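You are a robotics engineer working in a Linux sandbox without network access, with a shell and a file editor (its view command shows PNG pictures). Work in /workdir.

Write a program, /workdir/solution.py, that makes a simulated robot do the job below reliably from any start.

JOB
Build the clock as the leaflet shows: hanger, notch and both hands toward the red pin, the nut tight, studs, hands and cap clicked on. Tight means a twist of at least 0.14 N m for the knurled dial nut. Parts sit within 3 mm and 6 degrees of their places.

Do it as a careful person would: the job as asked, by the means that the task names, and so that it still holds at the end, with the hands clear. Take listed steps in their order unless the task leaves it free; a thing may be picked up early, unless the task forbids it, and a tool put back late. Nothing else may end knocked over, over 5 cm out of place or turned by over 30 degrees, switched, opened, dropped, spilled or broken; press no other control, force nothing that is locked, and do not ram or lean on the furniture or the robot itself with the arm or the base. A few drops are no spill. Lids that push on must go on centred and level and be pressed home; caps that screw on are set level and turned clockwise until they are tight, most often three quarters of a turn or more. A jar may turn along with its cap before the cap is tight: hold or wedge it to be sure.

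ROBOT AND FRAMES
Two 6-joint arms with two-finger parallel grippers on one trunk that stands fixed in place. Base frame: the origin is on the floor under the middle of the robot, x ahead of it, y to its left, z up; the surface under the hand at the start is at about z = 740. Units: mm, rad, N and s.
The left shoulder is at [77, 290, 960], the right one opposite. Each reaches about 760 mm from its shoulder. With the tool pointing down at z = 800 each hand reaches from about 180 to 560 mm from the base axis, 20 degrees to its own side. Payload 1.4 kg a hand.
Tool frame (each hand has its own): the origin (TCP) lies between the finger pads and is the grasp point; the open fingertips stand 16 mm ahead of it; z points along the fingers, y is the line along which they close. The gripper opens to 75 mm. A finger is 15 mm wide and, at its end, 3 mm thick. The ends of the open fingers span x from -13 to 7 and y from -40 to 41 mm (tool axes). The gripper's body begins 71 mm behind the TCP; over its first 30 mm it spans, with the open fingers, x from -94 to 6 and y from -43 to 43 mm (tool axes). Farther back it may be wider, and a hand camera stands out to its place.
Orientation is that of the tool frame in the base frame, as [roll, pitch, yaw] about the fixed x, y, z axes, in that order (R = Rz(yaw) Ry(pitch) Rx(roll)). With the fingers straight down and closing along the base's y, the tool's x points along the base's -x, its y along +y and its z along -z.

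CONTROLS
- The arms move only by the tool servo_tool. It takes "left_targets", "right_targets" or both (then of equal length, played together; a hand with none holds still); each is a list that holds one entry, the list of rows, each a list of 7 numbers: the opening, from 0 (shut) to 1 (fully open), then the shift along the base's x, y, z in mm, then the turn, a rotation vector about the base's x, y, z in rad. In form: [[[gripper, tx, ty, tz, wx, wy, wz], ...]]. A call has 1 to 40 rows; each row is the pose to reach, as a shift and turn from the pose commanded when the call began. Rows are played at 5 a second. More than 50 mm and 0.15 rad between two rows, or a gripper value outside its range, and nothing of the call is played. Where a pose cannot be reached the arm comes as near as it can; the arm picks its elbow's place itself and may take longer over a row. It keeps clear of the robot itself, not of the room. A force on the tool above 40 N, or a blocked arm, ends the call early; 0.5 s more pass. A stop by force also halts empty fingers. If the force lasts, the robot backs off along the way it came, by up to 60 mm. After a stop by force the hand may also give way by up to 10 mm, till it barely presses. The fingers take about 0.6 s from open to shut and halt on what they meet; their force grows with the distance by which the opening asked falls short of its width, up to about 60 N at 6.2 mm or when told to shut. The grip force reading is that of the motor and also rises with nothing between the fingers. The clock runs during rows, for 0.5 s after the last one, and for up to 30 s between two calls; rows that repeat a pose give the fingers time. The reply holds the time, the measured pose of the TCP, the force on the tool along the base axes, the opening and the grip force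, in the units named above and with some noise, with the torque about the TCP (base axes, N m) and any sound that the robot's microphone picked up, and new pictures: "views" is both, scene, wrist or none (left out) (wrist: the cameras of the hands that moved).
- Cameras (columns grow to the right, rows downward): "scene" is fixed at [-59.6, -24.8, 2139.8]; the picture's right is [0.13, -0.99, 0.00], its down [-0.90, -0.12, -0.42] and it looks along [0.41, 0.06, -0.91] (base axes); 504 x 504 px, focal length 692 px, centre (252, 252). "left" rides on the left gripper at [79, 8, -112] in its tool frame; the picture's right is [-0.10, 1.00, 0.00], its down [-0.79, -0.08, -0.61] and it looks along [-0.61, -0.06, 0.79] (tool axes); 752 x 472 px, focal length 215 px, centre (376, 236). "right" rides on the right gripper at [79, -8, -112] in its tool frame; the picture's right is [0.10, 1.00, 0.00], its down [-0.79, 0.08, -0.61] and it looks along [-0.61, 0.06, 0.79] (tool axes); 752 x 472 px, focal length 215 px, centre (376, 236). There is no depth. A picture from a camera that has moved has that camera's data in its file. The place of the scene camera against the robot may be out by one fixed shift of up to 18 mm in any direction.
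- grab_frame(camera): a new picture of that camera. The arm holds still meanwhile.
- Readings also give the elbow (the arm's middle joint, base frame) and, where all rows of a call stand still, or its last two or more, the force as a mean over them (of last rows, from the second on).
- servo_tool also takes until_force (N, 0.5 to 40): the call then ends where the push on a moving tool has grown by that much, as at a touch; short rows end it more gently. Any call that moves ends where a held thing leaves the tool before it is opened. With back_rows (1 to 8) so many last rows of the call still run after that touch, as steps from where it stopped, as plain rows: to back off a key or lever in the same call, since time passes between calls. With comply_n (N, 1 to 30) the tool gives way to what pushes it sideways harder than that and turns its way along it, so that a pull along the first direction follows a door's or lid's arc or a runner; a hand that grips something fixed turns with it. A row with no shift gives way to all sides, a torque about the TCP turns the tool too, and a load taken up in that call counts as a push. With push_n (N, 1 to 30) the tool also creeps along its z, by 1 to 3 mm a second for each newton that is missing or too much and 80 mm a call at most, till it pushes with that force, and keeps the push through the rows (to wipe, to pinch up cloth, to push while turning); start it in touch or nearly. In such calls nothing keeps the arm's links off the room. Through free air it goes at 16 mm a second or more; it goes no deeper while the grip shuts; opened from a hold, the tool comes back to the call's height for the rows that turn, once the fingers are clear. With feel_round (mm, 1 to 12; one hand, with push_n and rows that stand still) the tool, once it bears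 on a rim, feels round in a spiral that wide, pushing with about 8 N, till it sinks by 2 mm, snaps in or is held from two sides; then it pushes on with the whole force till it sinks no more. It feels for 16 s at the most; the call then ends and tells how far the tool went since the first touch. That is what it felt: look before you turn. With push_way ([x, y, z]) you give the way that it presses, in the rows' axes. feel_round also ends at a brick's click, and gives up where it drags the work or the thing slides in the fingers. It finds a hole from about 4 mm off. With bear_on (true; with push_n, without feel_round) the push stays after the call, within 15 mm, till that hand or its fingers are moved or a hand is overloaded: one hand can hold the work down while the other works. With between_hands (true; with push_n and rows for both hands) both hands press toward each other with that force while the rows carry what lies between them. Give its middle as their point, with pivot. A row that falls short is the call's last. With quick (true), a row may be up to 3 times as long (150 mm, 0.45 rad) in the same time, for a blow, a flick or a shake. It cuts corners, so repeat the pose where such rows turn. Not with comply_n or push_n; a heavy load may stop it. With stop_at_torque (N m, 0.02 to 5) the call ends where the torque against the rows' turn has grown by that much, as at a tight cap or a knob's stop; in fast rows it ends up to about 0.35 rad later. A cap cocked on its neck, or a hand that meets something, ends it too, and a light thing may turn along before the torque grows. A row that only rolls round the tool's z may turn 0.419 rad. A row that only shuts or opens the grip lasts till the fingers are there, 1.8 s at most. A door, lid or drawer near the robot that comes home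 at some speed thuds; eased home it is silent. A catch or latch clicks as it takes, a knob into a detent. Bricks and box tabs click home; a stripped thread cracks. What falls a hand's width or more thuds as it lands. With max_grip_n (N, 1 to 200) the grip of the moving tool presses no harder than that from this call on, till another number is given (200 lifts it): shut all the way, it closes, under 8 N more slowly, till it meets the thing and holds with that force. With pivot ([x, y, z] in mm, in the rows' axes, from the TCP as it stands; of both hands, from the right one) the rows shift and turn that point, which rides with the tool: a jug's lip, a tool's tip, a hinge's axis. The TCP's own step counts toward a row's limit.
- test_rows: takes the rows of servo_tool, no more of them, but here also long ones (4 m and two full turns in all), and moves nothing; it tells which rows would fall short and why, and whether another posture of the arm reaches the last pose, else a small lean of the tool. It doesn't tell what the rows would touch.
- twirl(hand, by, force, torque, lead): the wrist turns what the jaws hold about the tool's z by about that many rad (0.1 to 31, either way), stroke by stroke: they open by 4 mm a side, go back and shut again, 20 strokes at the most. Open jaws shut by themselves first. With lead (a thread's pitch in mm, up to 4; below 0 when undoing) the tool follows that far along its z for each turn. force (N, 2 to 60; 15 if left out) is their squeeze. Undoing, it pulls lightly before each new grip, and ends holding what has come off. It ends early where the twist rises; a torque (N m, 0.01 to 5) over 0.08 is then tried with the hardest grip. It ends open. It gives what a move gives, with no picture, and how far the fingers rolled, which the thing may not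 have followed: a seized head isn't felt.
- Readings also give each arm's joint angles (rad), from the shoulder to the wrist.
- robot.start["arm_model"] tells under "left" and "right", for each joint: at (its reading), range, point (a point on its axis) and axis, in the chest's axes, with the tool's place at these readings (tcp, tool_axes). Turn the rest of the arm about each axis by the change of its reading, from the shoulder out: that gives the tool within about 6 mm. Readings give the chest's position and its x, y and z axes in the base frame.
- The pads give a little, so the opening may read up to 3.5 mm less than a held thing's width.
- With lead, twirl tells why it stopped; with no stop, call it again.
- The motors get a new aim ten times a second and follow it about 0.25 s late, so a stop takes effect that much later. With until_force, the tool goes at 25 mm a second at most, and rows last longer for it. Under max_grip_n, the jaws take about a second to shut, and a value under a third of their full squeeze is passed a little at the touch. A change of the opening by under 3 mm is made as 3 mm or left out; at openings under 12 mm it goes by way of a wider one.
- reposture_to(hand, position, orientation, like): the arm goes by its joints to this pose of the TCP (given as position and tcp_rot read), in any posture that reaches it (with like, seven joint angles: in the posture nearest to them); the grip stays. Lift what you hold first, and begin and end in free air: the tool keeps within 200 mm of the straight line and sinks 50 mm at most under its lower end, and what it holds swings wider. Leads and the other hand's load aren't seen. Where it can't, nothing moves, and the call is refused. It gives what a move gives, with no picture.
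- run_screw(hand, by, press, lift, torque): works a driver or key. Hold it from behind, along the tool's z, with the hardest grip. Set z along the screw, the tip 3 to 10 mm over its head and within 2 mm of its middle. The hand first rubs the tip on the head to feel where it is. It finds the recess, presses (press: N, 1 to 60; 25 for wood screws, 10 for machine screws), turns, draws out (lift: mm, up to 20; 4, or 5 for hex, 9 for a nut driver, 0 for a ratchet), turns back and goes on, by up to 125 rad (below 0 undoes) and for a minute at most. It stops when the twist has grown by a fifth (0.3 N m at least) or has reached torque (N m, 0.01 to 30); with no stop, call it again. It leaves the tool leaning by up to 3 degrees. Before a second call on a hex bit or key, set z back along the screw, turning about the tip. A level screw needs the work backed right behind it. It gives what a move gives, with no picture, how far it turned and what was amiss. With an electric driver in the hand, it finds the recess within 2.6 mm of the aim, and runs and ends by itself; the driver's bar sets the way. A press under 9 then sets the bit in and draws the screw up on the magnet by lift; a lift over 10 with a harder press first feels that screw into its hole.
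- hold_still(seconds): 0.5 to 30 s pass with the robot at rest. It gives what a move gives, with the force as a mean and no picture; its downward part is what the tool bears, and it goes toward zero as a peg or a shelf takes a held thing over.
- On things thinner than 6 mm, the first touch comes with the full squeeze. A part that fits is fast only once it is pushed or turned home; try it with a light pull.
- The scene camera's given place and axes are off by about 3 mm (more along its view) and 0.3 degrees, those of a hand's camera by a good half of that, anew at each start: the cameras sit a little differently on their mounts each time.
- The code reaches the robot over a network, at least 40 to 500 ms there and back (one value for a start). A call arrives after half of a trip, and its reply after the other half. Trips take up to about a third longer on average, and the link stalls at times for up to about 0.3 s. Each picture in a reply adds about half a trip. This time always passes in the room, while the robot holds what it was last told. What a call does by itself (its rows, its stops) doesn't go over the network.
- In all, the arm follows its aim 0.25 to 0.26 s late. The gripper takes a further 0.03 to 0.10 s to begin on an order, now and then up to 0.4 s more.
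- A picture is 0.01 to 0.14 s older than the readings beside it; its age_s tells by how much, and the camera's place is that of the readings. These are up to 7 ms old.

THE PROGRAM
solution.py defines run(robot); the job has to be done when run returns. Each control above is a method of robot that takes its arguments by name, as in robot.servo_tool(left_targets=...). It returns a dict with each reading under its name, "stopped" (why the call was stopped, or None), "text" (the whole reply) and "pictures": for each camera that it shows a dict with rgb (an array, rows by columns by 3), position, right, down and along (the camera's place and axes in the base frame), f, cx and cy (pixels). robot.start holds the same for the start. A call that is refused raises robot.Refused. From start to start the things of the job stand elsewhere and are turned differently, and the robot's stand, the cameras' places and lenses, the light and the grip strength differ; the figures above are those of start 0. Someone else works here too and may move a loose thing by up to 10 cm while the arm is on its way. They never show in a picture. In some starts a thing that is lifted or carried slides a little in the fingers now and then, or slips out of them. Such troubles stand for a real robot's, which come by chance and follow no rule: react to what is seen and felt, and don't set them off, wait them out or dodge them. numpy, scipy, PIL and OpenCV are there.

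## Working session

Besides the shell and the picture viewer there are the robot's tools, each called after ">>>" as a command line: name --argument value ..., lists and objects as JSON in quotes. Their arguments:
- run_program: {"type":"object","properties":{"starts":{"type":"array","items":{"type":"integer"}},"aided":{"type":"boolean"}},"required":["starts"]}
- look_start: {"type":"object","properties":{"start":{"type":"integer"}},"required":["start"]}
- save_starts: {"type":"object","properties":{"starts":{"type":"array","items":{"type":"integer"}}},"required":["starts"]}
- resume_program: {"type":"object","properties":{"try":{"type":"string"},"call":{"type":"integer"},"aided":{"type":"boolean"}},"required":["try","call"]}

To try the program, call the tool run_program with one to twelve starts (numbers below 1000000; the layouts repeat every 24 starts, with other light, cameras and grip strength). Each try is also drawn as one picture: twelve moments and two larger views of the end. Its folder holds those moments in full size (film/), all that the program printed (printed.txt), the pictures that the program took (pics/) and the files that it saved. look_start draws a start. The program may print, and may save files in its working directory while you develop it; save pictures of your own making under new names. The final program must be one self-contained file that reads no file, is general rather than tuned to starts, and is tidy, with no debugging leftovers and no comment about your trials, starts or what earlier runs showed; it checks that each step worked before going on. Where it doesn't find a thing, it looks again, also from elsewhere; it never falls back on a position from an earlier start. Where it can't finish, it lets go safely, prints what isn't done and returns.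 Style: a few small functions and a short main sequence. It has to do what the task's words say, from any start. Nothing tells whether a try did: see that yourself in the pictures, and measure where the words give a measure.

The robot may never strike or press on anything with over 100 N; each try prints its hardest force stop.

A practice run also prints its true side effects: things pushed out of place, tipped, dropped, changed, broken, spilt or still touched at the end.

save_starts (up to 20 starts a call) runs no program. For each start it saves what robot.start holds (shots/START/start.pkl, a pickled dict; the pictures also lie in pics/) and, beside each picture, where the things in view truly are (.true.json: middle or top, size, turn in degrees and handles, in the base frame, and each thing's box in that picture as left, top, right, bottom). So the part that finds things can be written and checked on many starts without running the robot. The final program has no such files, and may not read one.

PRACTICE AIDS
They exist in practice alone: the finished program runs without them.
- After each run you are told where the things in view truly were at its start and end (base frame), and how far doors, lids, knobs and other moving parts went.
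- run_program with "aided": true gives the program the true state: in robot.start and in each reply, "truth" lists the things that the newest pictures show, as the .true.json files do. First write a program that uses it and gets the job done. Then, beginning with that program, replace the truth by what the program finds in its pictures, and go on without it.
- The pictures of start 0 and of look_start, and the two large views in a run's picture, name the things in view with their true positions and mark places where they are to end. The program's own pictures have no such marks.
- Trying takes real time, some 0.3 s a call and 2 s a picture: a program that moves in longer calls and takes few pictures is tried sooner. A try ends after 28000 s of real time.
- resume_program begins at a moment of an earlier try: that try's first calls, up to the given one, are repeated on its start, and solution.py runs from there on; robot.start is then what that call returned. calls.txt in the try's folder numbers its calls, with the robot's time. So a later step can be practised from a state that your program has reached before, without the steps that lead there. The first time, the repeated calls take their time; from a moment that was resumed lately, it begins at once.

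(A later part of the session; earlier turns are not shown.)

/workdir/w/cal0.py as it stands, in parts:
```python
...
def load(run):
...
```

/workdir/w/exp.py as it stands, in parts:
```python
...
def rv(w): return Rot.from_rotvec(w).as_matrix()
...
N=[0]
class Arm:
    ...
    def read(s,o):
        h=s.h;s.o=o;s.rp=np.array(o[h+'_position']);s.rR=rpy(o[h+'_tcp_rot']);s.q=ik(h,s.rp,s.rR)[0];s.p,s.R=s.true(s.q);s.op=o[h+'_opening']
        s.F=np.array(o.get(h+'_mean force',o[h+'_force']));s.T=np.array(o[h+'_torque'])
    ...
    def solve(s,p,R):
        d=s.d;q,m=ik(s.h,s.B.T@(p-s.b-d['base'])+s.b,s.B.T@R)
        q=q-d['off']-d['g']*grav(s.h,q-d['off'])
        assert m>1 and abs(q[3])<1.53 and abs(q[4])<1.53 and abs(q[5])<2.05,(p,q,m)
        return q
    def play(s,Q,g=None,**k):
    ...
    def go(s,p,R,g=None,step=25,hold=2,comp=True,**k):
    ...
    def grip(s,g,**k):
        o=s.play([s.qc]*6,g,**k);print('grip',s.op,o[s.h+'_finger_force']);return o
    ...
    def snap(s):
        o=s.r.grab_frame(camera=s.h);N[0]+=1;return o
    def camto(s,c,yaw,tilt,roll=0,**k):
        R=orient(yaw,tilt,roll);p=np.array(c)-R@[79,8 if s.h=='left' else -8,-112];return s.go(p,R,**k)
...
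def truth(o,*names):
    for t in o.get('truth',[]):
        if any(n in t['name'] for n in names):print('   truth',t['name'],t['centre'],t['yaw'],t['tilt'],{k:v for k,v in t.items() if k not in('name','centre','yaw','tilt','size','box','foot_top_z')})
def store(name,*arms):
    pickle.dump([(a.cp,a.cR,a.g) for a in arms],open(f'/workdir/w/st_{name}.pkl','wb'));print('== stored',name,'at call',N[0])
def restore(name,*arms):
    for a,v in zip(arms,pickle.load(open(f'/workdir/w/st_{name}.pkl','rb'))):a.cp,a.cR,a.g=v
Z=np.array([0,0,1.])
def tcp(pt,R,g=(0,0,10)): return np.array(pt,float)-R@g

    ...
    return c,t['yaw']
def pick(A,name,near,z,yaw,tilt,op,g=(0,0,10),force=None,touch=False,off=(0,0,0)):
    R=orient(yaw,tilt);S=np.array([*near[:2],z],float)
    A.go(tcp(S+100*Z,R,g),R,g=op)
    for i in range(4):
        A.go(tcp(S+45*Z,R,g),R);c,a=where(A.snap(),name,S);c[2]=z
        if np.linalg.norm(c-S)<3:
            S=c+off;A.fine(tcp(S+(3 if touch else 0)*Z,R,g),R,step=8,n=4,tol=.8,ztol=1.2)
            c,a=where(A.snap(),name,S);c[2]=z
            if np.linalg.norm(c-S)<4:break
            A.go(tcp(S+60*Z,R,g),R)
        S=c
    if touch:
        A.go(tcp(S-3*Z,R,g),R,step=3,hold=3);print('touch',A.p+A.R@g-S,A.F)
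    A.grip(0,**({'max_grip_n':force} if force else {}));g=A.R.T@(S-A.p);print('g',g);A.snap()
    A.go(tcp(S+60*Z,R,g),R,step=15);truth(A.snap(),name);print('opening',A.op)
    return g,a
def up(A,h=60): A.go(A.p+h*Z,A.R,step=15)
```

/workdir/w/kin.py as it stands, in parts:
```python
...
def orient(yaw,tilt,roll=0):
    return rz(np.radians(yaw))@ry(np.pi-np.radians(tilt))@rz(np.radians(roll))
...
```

>>> resume_program --try "runs/013_start0" --call 47 --aided true

```text
start 0: the program ran to its end; ended at 108 s after 8 calls; force stops 0; side effects: none; picture: runs/014_start0/film.png
truly, at the start (base frame, mm): clock movement middle [321.0, 99.0, 769.0], turned 75.0 degrees; poured dial middle [575.0, 285.0, 795.0], turned -125.0 degrees; rubber washer middle [388.0, -110.0, 741.0], turned 148.0 degrees; brass washer middle [513.0, -109.0, 741.0], turned 163.0 degrees; knurled dial nut middle [369.0, -5.0, 744.0], turned 168.0 degrees; hour stud middle [484.0, -323.0, 747.0], turned 104.0 degrees; hour stud middle [671.0, -122.0, 747.0], turned 149.0 degrees; hour stud middle [386.0, -160.0, 747.0], turned 162.0 degrees; hour stud middle [412.0, -64.0, 747.0], turned 130.0 degrees; short hour hand middle [497.0, 338.0, 744.0], turned -66.0 degrees; long minute hand middle [454.0, 424.0, 744.0], turned 110.0 degrees; centre cap middle [397.0, 73.0, 745.0], turned -75.0 degrees
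truly, at the end (base frame, mm): clock movement middle [530.0, 51.0, 799.0], turned -90.0 degrees; poured dial middle [575.0, 285.0, 795.0], turned -125.0 degrees; rubber washer middle [388.0, -110.0, 741.0], turned 148.0 degrees; brass washer middle [513.0, -109.0, 741.0], turned 163.0 degrees; knurled dial nut middle [369.0, -5.0, 744.0], turned 168.0 degrees; hour stud middle [484.0, -323.0, 747.0], turned 104.0 degrees; hour stud middle [671.0, -122.0, 747.0], turned 149.0 degrees; hour stud middle [386.0, -160.0, 747.0], turned 162.0 degrees; hour stud middle [412.0, -64.0, 747.0], turned 130.0 degrees; short hour hand middle [497.0, 338.0, 744.0], turned -66.0 degrees; long minute hand middle [454.0, 424.0, 744.0], turned 110.0 degrees; centre cap middle [397.0, 73.0, 745.0], turned -75.0 degrees; leaflet middle [837.0, 55.0, 873.0], turned -91.0 degrees
[0.2 0.2 6.4]
time: 100.2
left_position: [511.2, 44.5, 813.9]
left_tcp_rot: [3.131, 0.667, 2.637]
left_force: [6.3, -4.3, 8.0]
left_mean force: [0.93, -0.67, 8.93]
left_torque: [0.39, 0.16, 0.04]
left_opening: 6.3
left_finger_force: 60.5
left_joint angles: [0.522, 0.698, 0.0, 1.665, 0.112, 1.592, 0.014]
left_elbow: [223.9, 205.9, 1162.0]
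right_position: [274.9, -442.7, 976.9]
right_tcp_rot: [-3.124, -0.005, 3.14]
right_force: [0.0, 0.1, -0.1]
right_mean force: [0.05, -0.04, 0.06]
right_torque: [0.01, 0.0, 0.01]
right_opening: 75.0
right_finger_force: 0.0
right_joint angles: [-0.494, 0.086, 0.0, 1.749, 1.304, 1.588, -0.492]
right_elbow: [98.0, -319.9, 1222.9]
left joints allow a turn about the tool's z of: [2.094, -2.094]
the left tool went since the first touch: [-0.7, -0.4, -3.6]
chest position: [-0.1, -0.1, 960.0]
chest axes: [[1.0, 0.0, 0.0001], [0.0, 1.0, 0.0001], [-0.0001, -0.0001, 1.0]]
[-1.9 -2.1  0.5] [-4.6 -4.1 -3. ]
   truth clock movement [533.0, 50.0, 806.0] -93.0 11 {}
[-8.7 -4.2 -3. ] [-11.1  -6.2  -6.5]
   truth clock movement [533.0, 51.0, 804.0] -90.0 8 {}
[-57.3  23.2  24.2] [-57.9  19.6  18.9]
   truth clock movement [530.0, 51.0, 799.0] -90.0 0 {}
time: 107.9
left_position: [515.5, 48.6, 887.5]
left_tcp_rot: [-3.112, 0.438, 2.646]
left_force: [-10.1, 5.2, -1.9]
left_torque: [-0.01, -0.11, 0.04]
left_opening: 30.3
left_finger_force: 0.1
left_joint angles: [0.496, 0.787, 0.0, 1.114, 0.803, 1.539, -0.002]
left_elbow: [242.0, 202.0, 1146.0]
right_position: [274.9, -442.8, 976.9]
right_tcp_rot: [-3.124, -0.005, 3.14]
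right_force: [-0.2, 0.6, -0.2]
right_torque: [-0.04, -0.02, 0.0]
right_opening: 75.0
right_finger_force: 0.1
right_joint angles: [-0.494, 0.086, 0.0, 1.749, 1.304, 1.588, -0.492]
right_elbow: [98.0, -319.9, 1222.9]
chest position: [-0.0, -0.0, 960.0]
chest axes: [[1.0, 0.0, 0.0], [0.0, 1.0, 0.0], [0.0, 0.0, 1.0]] [-0.3 -0.  70.6]
```

```bash
cd /workdir
cat >> w/exp.py <<'E'
def peck(A,pt,R,g,top,low,step=2.5,**k):
    """lift to top, go over pt, descend to low"""
    cur=A.p+A.R@g
    zs=[(cur[:2],top),(pt,top),(pt,top)]+[(pt,z) for z in np.linspace(top,low,int(np.ceil((top-low)/step))+1)[1:]]+[(pt,low)]*2
    Q=[A.solve(tcp([*xy,z],R,g),R) for xy,z in zs]
    if cur[2]<top-8:Q=[A.solve(tcp([*cur[:2],(top+cur[2])/2],R,g),R)]+Q
    A.play(Q,**k);return A.p+A.R@g
def pecks(A,J,R,g,top,low,n,rad,seed=0):
    rng=np.random.default_rng(seed);out=[]
    for i in range(n):
        d=rng.uniform(-rad,rad,2);e=peck(A,J[:2]+d,R,g,J[2]+top,J[2]+low)-J
        print('peck',d,'->',e,'F',A.F,'rot',np.degrees(Rot.from_matrix(A.R@R.T).as_rotvec()));out.append(np.r_[d,e])
    return np.array(out)
E
cat > solution.py <<'E'
import sys
sys.path.insert(0,'/workdir/w')
from exp import *
def run(robot):
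    L=Arm(robot,'left');Rr=Arm(robot,'right');restore('a',L,Rr)
    g=np.array([-1,.6,10.6]);R=orient(-29,22);J=np.array([519.5,50,797.])
    pecks(L,J,R,g,13,-4,36,2.5)
    truth(L.snap(),'move')
E
```

```text
(no output)
```

>>> resume_program --try "runs/013_start0" --call 47 --aided true

```text
start 0: the program ran to its end; ended at 202 s after 37 calls; force stops 0; side effects: clock works is still touched; picture: runs/015_start0/film.png
truly, at the start (base frame, mm): clock movement middle [321.0, 99.0, 769.0], turned 75.0 degrees; poured dial middle [575.0, 285.0, 795.0], turned -125.0 degrees; rubber washer middle [388.0, -110.0, 741.0], turned 148.0 degrees; brass washer middle [513.0, -109.0, 741.0], turned 163.0 degrees; knurled dial nut middle [369.0, -5.0, 744.0], turned 168.0 degrees; hour stud middle [484.0, -323.0, 747.0], turned 104.0 degrees; hour stud middle [671.0, -122.0, 747.0], turned 149.0 degrees; hour stud middle [386.0, -160.0, 747.0], turned 162.0 degrees; hour stud middle [412.0, -64.0, 747.0], turned 130.0 degrees; short hour hand middle [497.0, 338.0, 744.0], turned -66.0 degrees; long minute hand middle [454.0, 424.0, 744.0], turned 110.0 degrees; centre cap middle [397.0, 73.0, 745.0], turned -75.0 degrees
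truly, at the end (base frame, mm): clock movement middle [531.0, 51.0, 806.0], turned -92.0 degrees; poured dial middle [575.0, 285.0, 795.0], turned -125.0 degrees; rubber washer middle [388.0, -110.0, 741.0], turned 148.0 degrees; brass washer middle [513.0, -109.0, 741.0], turned 163.0 degrees; knurled dial nut middle [369.0, -5.0, 744.0], turned 168.0 degrees; hour stud middle [484.0, -323.0, 747.0], turned 104.0 degrees; hour stud middle [671.0, -122.0, 747.0], turned 149.0 degrees; hour stud middle [386.0, -160.0, 747.0], turned 162.0 degrees; hour stud middle [412.0, -64.0, 747.0], turned 130.0 degrees; short hour hand middle [497.0, 338.0, 744.0], turned -66.0 degrees; long minute hand middle [454.0, 424.0, 744.0], turned 110.0 degrees; centre cap middle [397.0, 73.0, 745.0], turned -75.0 degrees; leaflet middle [837.0, 55.0, 873.0], turned -91.0 degrees
  5.4] rot [0.1 0.  0.1]
peck [0.2 2.2] -> [-0.4  2.   4.9] F [-0.3  0.1  4.1] rot [ 0.  -0.1  0.2]
peck [ 1.6 -2.5] -> [ 2.3 -2.7  4.6] F [-0.   0.4  2.9] rot [-0.1 -0.3 -0. ]
peck [ 1.8 -2.3] -> [ 2.2 -1.7  5. ] F [-1.1  0.7  3. ] rot [-0.1 -0.2  0.1]
peck [ 1.1 -1.6] -> [ 0.5 -0.8 -0.8] F [-2.1  1.3  0.5] rot [0.1 0.  0.1]
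peck [1.8 0.2] -> [ 0.7  0.2 -1.4] F [-2.   0.8  0.8] rot [0.1 0.  0.2]
peck [-1.  -0.4] -> [-1.  -1.1  5.2] F [ 4.3 -2.1  5.1] rot [0.1 0.3 0.1]
peck [-2.4 -1.9] -> [-1.7 -1.3 -1.2] F [ 1.5 -0.4  1.8] rot [-0.2 -0.4  0.1]
peck [0.9 0.7] -> [-0.6  0.5 -0.7] F [ 0.5 -0.7  1.2] rot [-0.  -0.1  0.3]
peck [ 0.6 -0.6] -> [-0.4  0.  -1. ] F [-1.5  0.4  0.2] rot [-0.   0.   0.3]
peck [2.5 2.4] -> [1.5 1.2 5.1] F [ 0.4 -0.5  4.4] rot [-0.2 -0.   0.2]
peck [0.9 0.8] -> [1.2 0.9 4.6] F [-1.2  0.6  4.4] rot [-0.2  0.1  0.2]
peck [ 0.9 -0.6] -> [ 0.8 -0.5  5.3] F [ 0.6 -0.6  4.2] rot [-0.1 -0.1  0.2]
peck [-1.8  1.1] -> [-1.4  1.5  4.8] F [0.  0.  4.8] rot [-0.1  0.   0.2]
peck [ 0.1 -0.9] -> [ 0.3 -0.4  4.8] F [ 2.6 -1.8  4.8] rot [ 0.  -0.   0.1]
peck [-0.1  1.9] -> [0.2 1.3 5.2] F [ 2.3 -1.3  4.9] rot [-0.1 -0.3  0.2]
peck [ 2.2 -0.7] -> [ 1.3 -0.   4.9] F [-0.6  0.2  4.8] rot [0.1 0.1 0.1]
peck [ 0.4 -0.9] -> [ 3.4 -2.2  5.2] F [ 2.2 -1.4  4.8] rot [-0.4 -0.8  0.1]
peck [ 0.5 -0.8] -> [ 0.2 -1.1  5. ] F [ 1.2 -0.7  4.9] rot [ 0.  -0.1  0.1]
peck [-0.5  2. ] -> [-0.1  0.6  5. ] F [ 2.1 -0.9  5.5] rot [-0.1 -0.3  0.1]
peck [-1.4  0.6] -> [-0.1  0.3  4.8] F [ 0.7 -0.4  3.5] rot [-0.1 -0.3  0.1]
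peck [-2.1  1.7] -> [0.1 0.6 5.3] F [ 4.1 -2.5  4.5] rot [-0.2 -0.5  0.2]
peck [ 1.4 -1.3] -> [ 4.1 -2.7  5.3] F [-0.7  0.3  3.4] rot [-0.3 -0.7  0.1]
peck [ 1.9 -2.2] -> [ 3.5 -2.4  5.2] F [ 2.  -1.2  4.3] rot [-0.3 -0.7  0.1]
peck [-0.8 -1.7] -> [-0.1 -1.4  3.7] F [-0.1  0.1  3.5] rot [-0.1 -0.1 -0.1]
peck [-0.2  1.5] -> [0.1 0.5 5. ] F [ 4.3 -2.7  6. ] rot [-0.2 -0.2  0.2]
peck [-1.3 -2.2] -> [-0.6 -1.6  5.3] F [ 1.7 -0.8  4.2] rot [-0.2 -0.2  0.1]
peck [-0.5 -1.5] -> [-0.3 -1.1  5. ] F [-3.   1.6  2.6] rot [-0.2 -0.2  0.1]
peck [-2.   0.4] -> [-0.6 -0.4  5. ] F [ 2.3 -1.2  4.3] rot [-0.3 -0.4  0.1]
peck [-1.   0.9] -> [-0.1  0.5  4.8] F [ 0.8 -0.7  4.8] rot [-0.2 -0.3  0.2]
peck [-1.5  2.2] -> [-0.6  1.8  5. ] F [ 3.3 -1.6  4.1] rot [-0.3 -0.6  0.2]
peck [-0.7 -2. ] -> [-0.5 -0.9  5. ] F [-1.2  1.   3.6] rot [-0.  -0.1  0.1]
peck [0.6 2.1] -> [0.6 1.4 4.7] F [-1.4 -0.   3.7] rot [-0.  -0.1  0.2]
   truth clock movement [531.0, 51.0, 806.0] -92.0 0 {}
```

```bash
cd /workdir; cat > solution.py <<'E'
import sys
sys.path.insert(0,'/workdir/w')
from exp import *
def run(robot):
    L=Arm(robot,'left');Rr=Arm(robot,'right');restore('a',L,Rr)
    g=np.array([-1,.6,10.6]);R=orient(-29,22);J=np.array([519.5,50,797.])
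    # corner first
    for k,(off,yaw) in enumerate((((0,0),-29),((1,-1),-29.5),((-1,1),-28.5),((1,1),-28),((-1,-1),-30),((0,0),-29))):
        R=orient(yaw,22);d=np.array([1,-1,0])/2**.5;c=J+[*off,0]+[28,-28,-27]
        T=rv(np.radians(7)*np.cross(Z,d));gc=R.T@(c-tcp(J+[*off,0],R,g))
        L.go(tcp(J+14*Z,R,g),R,step=6)
        L.go(tcp(c-3.5*d+12*Z,T@R,gc),T@R,step=6)
        for name,dd,z,TT in (('down',-3.5,2,T),('side',5,2,T),('level',5,0,rv(np.radians(3)*np.cross(Z,d))),('level',5,-3,np.eye(3)),('free',0,-3,np.eye(3))):
            L.go(tcp(c+dd*d+z*Z,TT@R,gc),TT@R,step=2,comp=False);print(k,name,L.p+L.R@gc-c+[*off,0],L.p+L.R@g-J,L.F)
        truth(L.snap(),'move')
    L.grip(25);up(L,70);truth(L.snap(),'move');store('b',L,Rr)
    g,a=pick(L,'rubber',[388,-110],741.5,-45,22,40,g=(4.5,0,16),touch=True,force=12)
    R=orient(-30,22);J=np.array([519.5,50,787.5])
    L.go(tcp(L.p*[1,1,0]+870*Z,R,g),R);L.go(tcp(J+70*Z,R,g),R);L.go(tcp(J+48*Z,R,g),R);truth(L.snap(),'rubber');store('c',L,Rr)
    for z in (42,38,34,30,26,22,18,14,10,5,2):
        L.go(tcp(J+z*Z,R,g),R,step=2,hold=2,comp=False);print(z,L.p+L.R@g-J,L.F)
    truth(L.snap(),'rubber')
E
```

```text
(no output)
```

>>> resume_program --try "runs/013_start0" --call 47 --aided true

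```text
start 0: the program ran to its end; ended at 218 s after 78 calls; force stops 0; side effects: clock works is still touched; picture: runs/016_start0/film.png
truly, at the start (base frame, mm): clock movement middle [321.0, 99.0, 769.0], turned 75.0 degrees; poured dial middle [575.0, 285.0, 795.0], turned -125.0 degrees; rubber washer middle [388.0, -110.0, 741.0], turned 148.0 degrees; brass washer middle [513.0, -109.0, 741.0], turned 163.0 degrees; knurled dial nut middle [369.0, -5.0, 744.0], turned 168.0 degrees; hour stud middle [484.0, -323.0, 747.0], turned 104.0 degrees; hour stud middle [671.0, -122.0, 747.0], turned 149.0 degrees; hour stud middle [386.0, -160.0, 747.0], turned 162.0 degrees; hour stud middle [412.0, -64.0, 747.0], turned 130.0 degrees; short hour hand middle [497.0, 338.0, 744.0], turned -66.0 degrees; long minute hand middle [454.0, 424.0, 744.0], turned 110.0 degrees; centre cap middle [397.0, 73.0, 745.0], turned -75.0 degrees
truly, at the end (base frame, mm): clock movement middle [532.0, 47.0, 804.0], turned -93.0 degrees; poured dial middle [575.0, 285.0, 795.0], turned -125.0 degrees; rubber washer middle [532.0, 11.0, 776.0], turned -163.0 degrees; brass washer middle [513.0, -109.0, 741.0], turned 163.0 degrees; knurled dial nut middle [369.0, -5.0, 744.0], turned 168.0 degrees; hour stud middle [484.0, -323.0, 747.0], turned 104.0 degrees; hour stud middle [671.0, -122.0, 747.0], turned 149.0 degrees; hour stud middle [386.0, -160.0, 747.0], turned 162.0 degrees; hour stud middle [412.0, -64.0, 747.0], turned 130.0 degrees; short hour hand middle [497.0, 338.0, 744.0], turned -66.0 degrees; long minute hand middle [454.0, 424.0, 744.0], turned 110.0 degrees; centre cap middle [397.0, 73.0, 745.0], turned -75.0 degrees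; leaflet middle [837.0, 55.0, 873.0], turned -91.0 degrees
8] [ 3.  -1.5  0.6]
1 side [ 0.  -0.9  0.9] [ 3.  -3.6  6.1] [-5.4  2.9 -0.7]
1 level [ 0.5 -1.  -1.4] [ 1.8 -2.6  1.3] [ 4.4 -3.   0.8]
1 level [ 0.7 -1.4 -1.5] [ 0.9 -1.8 -0.9] [ 4.7 -2.7  1.5]
1 free [ 0.6 -0.9 -1. ] [ 0.4 -1.1 -0.9] [ 3.  -2.   1.3]
   truth clock movement [531.0, 49.0, 800.0] -91.0 1 {}
2 down [-4.8  3.3  1.4] [-2.2  0.8  6.1] [ 4.5 -2.2  0.5]
2 side [ 0.  -2.2  2.5] [ 2.8 -4.6  7.2] [-5.4  3.6 -0.4]
2 level [ 0.5 -1.1 -1.3] [ 1.6 -2.4  1.1] [ 3.8 -2.2  0.7]
2 level [ 0.8 -1.  -1.2] [ 0.8 -1.2 -1. ] [ 3.9 -2.1  1.3]
2 free [ 0.8 -0.8 -0.6] [ 0.6 -0.8 -0.9] [ 5.2 -3.1  0.7]
   truth clock movement [531.0, 49.0, 800.0] -90.0 1 {}
3 down [-3.8  4.4  2.3] [-1.2  1.8  7. ] [-2.1  1.  -0. ]
3 side [-0.  -1.1  1.8] [ 3.  -3.6  6.8] [-5.4  3.5 -0.5]
3 level [ 0.9 -0.7 -1.3] [ 2.3 -2.1  1.3] [ 5.5 -3.3  0.8]
3 level [ 1.4 -0.8 -1.7] [ 1.5 -1.2 -1.2] [ 3.9 -2.7  1.8]
3 free [ 0.9 -1.  -1. ] [ 0.7 -1.  -1.1] [ 2.6 -1.6  0.9]
   truth clock movement [531.0, 49.0, 800.0] -90.0 1 {}
4 down [-6.3  2.5  1.5] [-3.3 -0.   6.5] [ 3.2 -1.6  0.1]
4 side [-0.  -1.1  3.5] [ 2.9 -3.6  8.4] [-5.5  3.4 -0.7]
4 level [ 1.  -0.6  3.8] [ 2.  -2.1  6.3] [ 6.  -3.3  1.8]
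4 level [ 1.3 -0.7  4.6] [ 1.1 -1.2  4.9] [ 4.6 -2.5  3.5]
4 free [ 1.5 -0.4  5.7] [ 1.1 -0.6  5.5] [ 3.4 -2.   3. ]
   truth clock movement [532.0, 49.0, 807.0] -92.0 1 {}
5 down [-3.3  3.1  3.4] [-0.6  0.5  8.2] [-2.3  1.4  0.2]
5 side [ 0.4 -1.3  2.2] [ 3.3 -3.8  7. ] [-3.6  2.1 -0.8]
5 level [ 1.2 -0.4  3.3] [ 2.3 -1.9  5.8] [ 5.9 -3.5  1.9]
5 level [ 1.6 -0.4  4.3] [ 1.5 -0.9  4.7] [ 4.2 -2.6  3.5]
5 free [ 1.4 -0.2  5.5] [ 0.9 -0.4  5.2] [ 3.6 -2.2  3.1]
   truth clock movement [531.0, 49.0, 807.0] -92.0 2 {}
grip 25.3 0.1
   truth clock movement [531.0, 47.0, 804.0] -92.0 8 {}
== stored b at call 51
fine 1 [-0.4  0.6 -0.9]
touch [-0.8 -0.8 -0.1] [ 1.4 -2.   2.7]
grip 18.9 7.8
g [ 5.   0.9 15.4]
   truth rubber washer [390.0, -111.0, 800.0] 157.0 1 {}
opening 18.9
   truth rubber washer [519.0, 50.0, 835.0] 173.0 1 {}
== stored c at call 66
42 [-2.1  0.8 46.1] [-1.3  0.7  1. ]
38 [-0.1 -0.5 45.7] [0.3 0.3 1.6]
34 [ 1.5 -1.9 45.2] [ 0.9 -0.6  2.8]
30 [ 2.5 -3.  44.7] [ 0.5 -0.2  5.2]
26 [ 2.8 -3.2 44.2] [ 1.  -0.6  6.2]
22 [ 3.7 -2.8 41.2] [-1.   0.4  5.3]
18 [-1.  -2.2 21.5] [ 1.4 -0.9  1. ]
14 [-0.3 -0.6 20.6] [-0.9  0.4  2.4]
10 [-0.1 -0.5 20.1] [-1.3  0.1  4.4]
5 [-0.5 -1.  19.2] [ 1.4 -1.5  6.7]
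2 [-0.5 -1.2 18.9] [ 1.5 -1.4  6.5]
   truth rubber washer [532.0, 11.0, 776.0] -163.0 158 {}
```

```bash
cd /workdir; cat runs/016_start0/printed.txt; tail -3 runs/016_start0/calls.txt; ls runs/016_start0/pics | grep png
```

```text
0 down [-3.6  2.1  1.5] [-0.9 -0.3  6.1] [ 1.3 -0.7  0.3]
0 side [-0.  -2.3  2. ] [ 3.  -4.8  6.9] [-6.2  3.7 -0.5]
0 level [ 0.9 -0.9 -1.4] [ 2.1 -2.2  1.1] [ 6.6 -3.5  0.7]
0 level [ 0.7 -1.2 -1.7] [ 0.8 -1.5 -1.3] [ 1.3 -0.9  1.2]
0 free [ 0.8 -1.1 -1.1] [ 0.7 -1.2 -1.2] [ 4.  -2.1  1.7]
   truth clock movement [532.0, 49.0, 799.0] -90.0 1 {}
1 down [-1.9  2.6  4.1] [0.7 0.1 8.8] [ 3.  -1.5  0.6]
1 side [ 0.  -0.9  0.9] [ 3.  -3.6  6.1] [-5.4  2.9 -0.7]
1 level [ 0.5 -1.  -1.4] [ 1.8 -2.6  1.3] [ 4.4 -3.   0.8]
1 level [ 0.7 -1.4 -1.5] [ 0.9 -1.8 -0.9] [ 4.7 -2.7  1.5]
1 free [ 0.6 -0.9 -1. ] [ 0.4 -1.1 -0.9] [ 3.  -2.   1.3]
   truth clock movement [531.0, 49.0, 800.0] -91.0 1 {}
2 down [-4.8  3.3  1.4] [-2.2  0.8  6.1] [ 4.5 -2.2  0.5]
2 side [ 0.  -2.2  2.5] [ 2.8 -4.6  7.2] [-5.4  3.6 -0.4]
2 level [ 0.5 -1.1 -1.3] [ 1.6 -2.4  1.1] [ 3.8 -2.2  0.7]
2 level [ 0.8 -1.  -1.2] [ 0.8 -1.2 -1. ] [ 3.9 -2.1  1.3]
2 free [ 0.8 -0.8 -0.6] [ 0.6 -0.8 -0.9] [ 5.2 -3.1  0.7]
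   truth clock movement [531.0, 49.0, 800.0] -90.0 1 {}
3 down [-3.8  4.4  2.3] [-1.2  1.8  7. ] [-2.1  1.  -0. ]
3 side [-0.  -1.1  1.8] [ 3.  -3.6  6.8] [-5.4  3.5 -0.5]
3 level [ 0.9 -0.7 -1.3] [ 2.3 -2.1  1.3] [ 5.5 -3.3  0.8]
3 level [ 1.4 -0.8 -1.7] [ 1.5 -1.2 -1.2] [ 3.9 -2.7  1.8]
3 free [ 0.9 -1.  -1. ] [ 0.7 -1.  -1.1] [ 2.6 -1.6  0.9]
   truth clock movement [531.0, 49.0, 800.0] -90.0 1 {}
4 down [-6.3  2.5  1.5] [-3.3 -0.   6.5] [ 3.2 -1.6  0.1]
4 side [-0.  -1.1  3.5] [ 2.9 -3.6  8.4] [-5.5  3.4 -0.7]
4 level [ 1.  -0.6  3.8] [ 2.  -2.1  6.3] [ 6.  -3.3  1.8]
4 level [ 1.3 -0.7  4.6] [ 1.1 -1.2  4.9] [ 4.6 -2.5  3.5]
4 free [ 1.5 -0.4  5.7] [ 1.1 -0.6  5.5] [ 3.4 -2.   3. ]
   truth clock movement [532.0, 49.0, 807.0] -92.0 1 {}
5 down [-3.3  3.1  3.4] [-0.6  0.5  8.2] [-2.3  1.4  0.2]
5 side [ 0.4 -1.3  2.2] [ 3.3 -3.8  7. ] [-3.6  2.1 -0.8]
5 level [ 1.2 -0.4  3.3] [ 2.3 -1.9  5.8] [ 5.9 -3.5  1.9]
5 level [ 1.6 -0.4  4.3] [ 1.5 -0.9  4.7] [ 4.2 -2.6  3.5]
5 free [ 1.4 -0.2  5.5] [ 0.9 -0.4  5.2] [ 3.6 -2.2  3.1]
   truth clock movement [531.0, 49.0, 807.0] -92.0 2 {}
grip 25.3 0.1
   truth clock movement [531.0, 47.0, 804.0] -92.0 8 {}
== stored b at call 51
fine 1 [-0.4  0.6 -0.9]
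touch [-0.8 -0.8 -0.1] [ 1.4 -2.   2.7]
grip 18.9 7.8
g [ 5.   0.9 15.4]
   truth rubber washer [390.0, -111.0, 800.0] 157.0 1 {}
opening 18.9
   truth rubber washer [519.0, 50.0, 835.0] 173.0 1 {}
== stored c at call 66
42 [-2.1  0.8 46.1] [-1.3  0.7  1. ]
38 [-0.1 -0.5 45.7] [0.3 0.3 1.6]
34 [ 1.5 -1.9 45.2] [ 0.9 -0.6  2.8]
30 [ 2.5 -3.  44.7] [ 0.5 -0.2  5.2]
26 [ 2.8 -3.2 44.2] [ 1.  -0.6  6.2]
22 [ 3.7 -2.8 41.2] [-1.   0.4  5.3]
18 [-1.  -2.2 21.5] [ 1.4 -0.9  1. ]
14 [-0.3 -0.6 20.6] [-0.9  0.4  2.4]
10 [-0.1 -0.5 20.1] [-1.3  0.1  4.4]
5 [-0.5 -1.  19.2] [ 1.4 -1.5  6.7]
2 [-0.5 -1.2 18.9] [ 1.5 -1.4  6.5]
   truth rubber washer [532.0, 11.0, 776.0] -163.0 158 {}
123 215.5 s servo_tool
124 217.2 s servo_tool
125 217.5 s grab_frame
062_left.png
072_left.png
082_left.png
092_left.png
102_left.png
112_left.png
121_left.png
125_left.png
129_left.png
132_left.png
136_left.png
138_left.png
143_left.png
156_left.png
```

```bash
cd /workdir
python3 - <<'E'
s=open('w/exp.py').read()
s=s.replace("pickle.dump([(a.cp,a.cR,a.g) for a in arms],","pickle.dump([(a.cp,a.cR,a.g) for a in arms]+[N[0],dict(S)],")
s=s.replace("    for a,v in zip(arms,pickle.load(open(f'/workdir/w/st_{name}.pkl','rb'))):a.cp,a.cR,a.g=v","    V=pickle.load(open(f'/workdir/w/st_{name}.pkl','rb'))\n    for a,v in zip(arms,V):a.cp,a.cR,a.g=v\n    N[0]=V[2] if len(V)>2 else 47\n    if len(V)>3:S.update(V[3])")
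s=s.replace("N=[0]","N=[0];S={}")
s=s.replace("def pick(A,name,near,z,yaw,tilt,op,g=(0,0,10),force=None,touch=False,off=(0,0,0)):","def pick(A,name,near,z,yaw,tilt,op,g=(0,0,10),force=200,touch=False,off=(0,0,0),shut=0):").replace("A.grip(0,**","A.grip(shut,**")
open('w/exp.py','w').write(s)
E
cat > solution.py <<'E'
import sys
sys.path.insert(0,'/workdir/w')
from exp import *
def run(robot):
    L=Arm(robot,'left');Rr=Arm(robot,'right');restore('a',L,Rr)
    g=np.array([-1,.6,10.6]);R=orient(-29,22);J=np.array([519.5,50,797.])
    for k in range(4):
        R=orient(-29+.5*k,22);d=np.array([1,-1,0])/2**.5;c=J+[28,-28,-27]
        T=rv(np.radians(7)*np.cross(Z,d));gc=R.T@(c-tcp(J,R,g))
        L.go(tcp(J+14*Z,R,g),R,step=6)
        L.go(tcp(c-3.5*d+12*Z,T@R,gc),T@R,step=6)
        for name,dd,z,TT in (('down',-3.5,2,T),('side',5,2,T),('level',5,0,rv(np.radians(3)*np.cross(Z,d))),('level',5,-3,np.eye(3)),('free',0,-3,np.eye(3))):
            L.go(tcp(c+dd*d+z*Z,TT@R,gc),TT@R,step=2,comp=False);print(k,name,L.p+L.R@gc-c,L.p+L.R@g-J,L.F)
        if (L.p+L.R@g-J)[2]<2:break
    L.grip(25);up(L,70);truth(L.snap(),'move');store('b',L,Rr)
    g,a=pick(L,'rubber',[388,-110],741.5,-45,22,40,g=(4.5,0,16),touch=True,force=4)
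    R=orient(-30,22);J=np.array([520,49.5,787.5])
    L.go(tcp(L.p*[1,1,0]+870*Z,R,g),R);L.go(tcp(J+70*Z,R,g),R);L.go(tcp(J+48*Z,R,g),R);truth(L.snap(),'rubber');S['g']=g;store('c',L,Rr)
    for z in (42,38,34,30,26,22,18,14,10,5,2):
        L.go(tcp(J+z*Z,R,g),R,step=2,hold=2,comp=False);e=L.p+L.R@g-J;print(z,e,L.F)
        if e[2]-z>6:break
    truth(L.snap(),'rubber')
    L.go(L.p,L.R);L.grip(35);truth(L.snap(),'rubber');up(L,70);truth(L.snap(),'rubber');store('d',L,Rr)
E
```

```text
(no output)
```

>>> resume_program --try "runs/013_start0" --call 47 --aided true

```text
start 0: the program ran to its end; ended at 150 s after 41 calls; force stops 0; side effects: none; picture: runs/017_start0/film.png
truly, at the start (base frame, mm): clock movement middle [321.0, 99.0, 769.0], turned 75.0 degrees; poured dial middle [575.0, 285.0, 795.0], turned -125.0 degrees; rubber washer middle [388.0, -110.0, 741.0], turned 148.0 degrees; brass washer middle [513.0, -109.0, 741.0], turned 163.0 degrees; knurled dial nut middle [369.0, -5.0, 744.0], turned 168.0 degrees; hour stud middle [484.0, -323.0, 747.0], turned 104.0 degrees; hour stud middle [671.0, -122.0, 747.0], turned 149.0 degrees; hour stud middle [386.0, -160.0, 747.0], turned 162.0 degrees; hour stud middle [412.0, -64.0, 747.0], turned 130.0 degrees; short hour hand middle [497.0, 338.0, 744.0], turned -66.0 degrees; long minute hand middle [454.0, 424.0, 744.0], turned 110.0 degrees; centre cap middle [397.0, 73.0, 745.0], turned -75.0 degrees
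truly, at the end (base frame, mm): clock movement middle [531.0, 50.0, 799.0], turned -90.0 degrees; poured dial middle [575.0, 285.0, 795.0], turned -125.0 degrees; rubber washer middle [520.0, 51.0, 787.0], turned 172.0 degrees; brass washer middle [513.0, -109.0, 741.0], turned 163.0 degrees; knurled dial nut middle [369.0, -5.0, 744.0], turned 168.0 degrees; hour stud middle [484.0, -323.0, 747.0], turned 104.0 degrees; hour stud middle [671.0, -122.0, 747.0], turned 149.0 degrees; hour stud middle [386.0, -160.0, 747.0], turned 162.0 degrees; hour stud middle [412.0, -64.0, 747.0], turned 130.0 degrees; short hour hand middle [497.0, 338.0, 744.0], turned -66.0 degrees; long minute hand middle [454.0, 424.0, 744.0], turned 110.0 degrees; centre cap middle [397.0, 73.0, 745.0], turned -75.0 degrees; leaflet middle [837.0, 55.0, 873.0], turned -91.0 degrees
0 down [-4.   2.9  1.3] [-1.3  0.3  6.1] [ 0.9 -0.2  0.8]
0 side [-0.  -1.5  1.7] [ 2.8 -4.1  6.6] [-4.3  2.4 -0.6]
0 level [ 1.1 -1.2 -1.3] [ 2.4 -2.6  1.3] [ 4.5 -2.5  0.6]
0 level [ 0.8 -1.5 -1.7] [ 0.9 -1.8 -1.3] [ 5.9 -3.2  0.9]
0 free [ 0.7 -1.3 -0.8] [ 0.4 -1.4 -1. ] [ 4.3 -2.4  1.4]
grip 25.3 0.2
   truth clock movement [532.0, 49.0, 799.0] -90.0 0 {}
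== stored b at call 57
fine 3 [-0.4  0.5 -0.6]
touch [-0.9 -0.7 -0.1] [ 0.2 -0.2  3.3]
grip 20.4 4.0
g [ 5.7  0.9 15.2]
   truth rubber washer [386.0, -109.0, 801.0] 164.0 3 {}
opening 20.4
   truth rubber washer [519.0, 53.0, 835.0] 179.0 3 {}
== stored c at call 74
42 [ 1.   0.7 42.1] [-0.9  0.4  0.5]
38 [ 1.   0.7 39.9] [ 0.8 -0.4  1.6]
34 [ 1.2  0.5 39. ] [ 1.8 -0.9  2.3]
30 [ 1.1  0.  35.6] [-0.9  0.7  0.8]
26 [ 1.1 -1.  31.3] [0.  0.6 0.6]
22 [ 2.  -0.5 27.6] [-0.1  0.3  0.4]
18 [ 1.3 -1.  23.4] [ 0.3 -0.3  1. ]
14 [ 2.1 -1.7 21.7] [-2.   1.5  1.6]
   truth rubber washer [520.0, 51.0, 811.0] 178.0 37 {}
grip 34.6 0.1
   truth rubber washer [520.0, 51.0, 787.0] 172.0 0 {}
   truth rubber washer [520.0, 51.0, 787.0] 172.0 0 {}
== stored d at call 88
```

```bash
cd /workdir
cat > solution.py <<'E'
import sys
sys.path.insert(0,'/workdir/w')
from exp import *
def u(a): return np.array([np.cos(np.radians(a)),np.sin(np.radians(a)),0])
def run(robot):
    L=Arm(robot,'left');Rr=Arm(robot,'right');restore('d',L,Rr)
    Rr.camto([470,-110,900],70,5,views='wrist')
    C=np.array([575,285,795.]);R=orient(-35,90,90);g=np.array([0,0,84.])
    print(L.solve(tcp(C,R,g),R).round(2).tolist(),L.solve(tcp([520,50,792],orient(0,90,90),g),orient(0,90,90)).round(2).tolist())
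    L.go([450,300,900],orient(-20,45,30),g=26)
    L.go(tcp(C-45*u(-35)+70*Z,R,g),R);L.go(tcp(C-45*u(-35),R,g),R,step=10);truth(L.snap(),'poured')
    L.go(tcp(C,R,g),R,step=6);print(L.p+L.R@g-C);L.grip(0,max_grip_n=200);print(L.p+L.R@g-C);truth(L.snap(),'poured')
    L.go(tcp(C+55*Z,R,g),R,step=8);print(L.p+L.R@g-C,np.degrees(Rot.from_matrix(L.R@R.T).as_rotvec()),L.F,L.T.tolist());truth(L.snap(),'poured')
    R=orient(0,90,90);J=np.array([520,49.5,792.])
    L.go(tcp(J+65*Z,R,g),R,step=12);print(L.p+L.R@g-J,np.degrees(Rot.from_matrix(L.R@R.T).as_rotvec()));truth(Rr.snap(),'poured');L.snap()
    store('e',L,Rr)
E
```

```text
(no output)
```

>>> resume_program --try "runs/017_start0" --call 88 --aided true

```text
start 0: the program crashed; ended at 156 s after 1 calls; force stops 0; side effects: none; picture: runs/018_start0/film.png
truly, at the start (base frame, mm): clock movement middle [321.0, 99.0, 769.0], turned 75.0 degrees; poured dial middle [575.0, 285.0, 795.0], turned -125.0 degrees; rubber washer middle [388.0, -110.0, 741.0], turned 148.0 degrees; brass washer middle [513.0, -109.0, 741.0], turned 163.0 degrees; knurled dial nut middle [369.0, -5.0, 744.0], turned 168.0 degrees; hour stud middle [484.0, -323.0, 747.0], turned 104.0 degrees; hour stud middle [671.0, -122.0, 747.0], turned 149.0 degrees; hour stud middle [386.0, -160.0, 747.0], turned 162.0 degrees; hour stud middle [412.0, -64.0, 747.0], turned 130.0 degrees; short hour hand middle [497.0, 338.0, 744.0], turned -66.0 degrees; long minute hand middle [454.0, 424.0, 744.0], turned 110.0 degrees; centre cap middle [397.0, 73.0, 745.0], turned -75.0 degrees
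truly, at the end (base frame, mm): clock movement middle [531.0, 50.0, 799.0], turned -90.0 degrees; poured dial middle [575.0, 285.0, 795.0], turned -125.0 degrees; rubber washer middle [520.0, 51.0, 787.0], turned 172.0 degrees; brass washer middle [513.0, -109.0, 741.0], turned 163.0 degrees; knurled dial nut middle [369.0, -5.0, 744.0], turned 168.0 degrees; hour stud middle [484.0, -323.0, 747.0], turned 104.0 degrees; hour stud middle [671.0, -122.0, 747.0], turned 149.0 degrees; hour stud middle [386.0, -160.0, 747.0], turned 162.0 degrees; hour stud middle [412.0, -64.0, 747.0], turned 130.0 degrees; long minute hand middle [454.0, 424.0, 744.0], turned 110.0 degrees; centre cap middle [397.0, 73.0, 745.0], turned -75.0 degrees; leaflet middle [837.0, 55.0, 873.0], turned -91.0 degrees
Traceback (most recent call last):
  File "solution.py", line 7, in run
    Rr.camto([470,-110,900],70,5,views='wrist')
    ~~~~~~~~^^^^^^^^^^^^^^^^^^^^^^^^^^^^^^^^^^^
  File "/workdir/w/exp.py", line 79, in camto
    R=orient(yaw,tilt,roll);p=np.array(c)-R@[79,8 if s.h=='left' else -8,-112];return s.go(p,R,**k)
                                                                                      ~~~~^^^^^^^^^
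  File "/workdir/w/exp.py", line 48, in go
    return s.play(Q+[q]*hold,g,**k)
           ~~~~~~^^^^^^^^^^^^^^^^^^
  File "/workdir/w/exp.py", line 35, in play
    assert 'out of reach' not in o['text'],o['text']
           ^^^^^^^^^^^^^^^^^^^^^^^^^^^^^^^
AssertionError: time: 155.4
left_position: [520.7, 44.5, 903.7]
left_tcp_rot: [-3.105, 0.454, 2.65]
left_force: [1.4, -0.3, -0.6]
left_torque: [-0.03, -0.02, 0.01]
left_opening: 34.6
left_finger_force: 0.1
left_joint angles: [0.496, 0.798, 0.0, 1.037, 0.853, 1.534, 0.002]
left_elbow: [243.8, 201.0, 1144.9]
right_position: [514.2, -94.0, 836.1]
right_tcp_rot: [-3.103, 0.104, -2.068]
right_force: [-10.9, -6.4, -0.5]
right_torque: [0.07, -0.04, 0.01]
right_opening: 75.0
right_finger_force: 0.0
right_joint angles: [0.466, 1.105, 0.0, 0.702, 1.227, 1.543, -0.604]
right_elbow: [288.9, -184.9, 1077.8]
right hand out of reach, approached as far as the arm can: row 24 (row 24: the arm would meet the other arm; short by 19.0 mm and 0.035 rad)
right joints allow a turn about the tool's z of: [2.793, 0.0]
chest position: [-0.0, -0.0, 960.0]
chest axes: [[1.0, 0.0, 0.0], [0.0, 1.0, 0.0], [0.0, 0.0, 1.0]]
```

```bash
cd /workdir; python3 - <<'E'
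s=open('solution.py').read()
s=s.replace("    Rr.camto([470,-110,900],70,5,views='wrist')\n","")
s=s.replace("    L.go(tcp(C-45*u(-35)+70*Z,R,g),R);","    Rr.go([500,-90,900],orient(50,22),views='wrist');L.go(tcp(C-45*u(-35)+70*Z,R,g),R);")
open('solution.py','w').write(s)
E
```

```text
(no output)
```

>>> resume_program --try "runs/017_start0" --call 88 --aided true

```text
start 0: the program crashed; ended at 150 s after 0 calls; force stops 0; side effects: none; picture: runs/019_start0/film.png
truly, at the start (base frame, mm): clock movement middle [321.0, 99.0, 769.0], turned 75.0 degrees; poured dial middle [575.0, 285.0, 795.0], turned -125.0 degrees; rubber washer middle [388.0, -110.0, 741.0], turned 148.0 degrees; brass washer middle [513.0, -109.0, 741.0], turned 163.0 degrees; knurled dial nut middle [369.0, -5.0, 744.0], turned 168.0 degrees; hour stud middle [484.0, -323.0, 747.0], turned 104.0 degrees; hour stud middle [671.0, -122.0, 747.0], turned 149.0 degrees; hour stud middle [386.0, -160.0, 747.0], turned 162.0 degrees; hour stud middle [412.0, -64.0, 747.0], turned 130.0 degrees; short hour hand middle [497.0, 338.0, 744.0], turned -66.0 degrees; long minute hand middle [454.0, 424.0, 744.0], turned 110.0 degrees; centre cap middle [397.0, 73.0, 745.0], turned -75.0 degrees
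truly, at the end (base frame, mm): clock movement middle [531.0, 50.0, 799.0], turned -90.0 degrees; poured dial middle [575.0, 285.0, 795.0], turned -125.0 degrees; rubber washer middle [520.0, 51.0, 787.0], turned 172.0 degrees; brass washer middle [513.0, -109.0, 741.0], turned 163.0 degrees; knurled dial nut middle [369.0, -5.0, 744.0], turned 168.0 degrees; hour stud middle [484.0, -323.0, 747.0], turned 104.0 degrees; hour stud middle [671.0, -122.0, 747.0], turned 149.0 degrees; hour stud middle [386.0, -160.0, 747.0], turned 162.0 degrees; hour stud middle [412.0, -64.0, 747.0], turned 130.0 degrees; short hour hand middle [497.0, 338.0, 744.0], turned -66.0 degrees; long minute hand middle [454.0, 424.0, 744.0], turned 110.0 degrees; centre cap middle [397.0, 73.0, 745.0], turned -75.0 degrees; leaflet middle [837.0, 55.0, 873.0], turned -91.0 degrees
Traceback (most recent call last):
  File "solution.py", line 8, in run
    print(L.solve(tcp(C,R,g),R).round(2).tolist(),L.solve(tcp([520,50,792],orient(0,90,90),g),orient(0,90,90)).round(2).tolist())
          ~~~~~~~^^^^^^^^^^^^^^
  File "/workdir/w/exp.py", line 23, in solve
    assert m>1 and abs(q[3])<1.53 and abs(q[4])<1.53 and abs(q[5])<2.05,(p,q,m)
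           ^^^^^^^^^^^^^^^^^^^^^^^^^^^^^^^^^^^^^^^^^^^^^^^^^^^^^^^^^^^^
AssertionError: (array([506.2, 333.2, 795. ]), array([ 0.3,  1.3,  0.8, -2.1, -1. ,  1.6]), np.float64(264.6699482959378))
```

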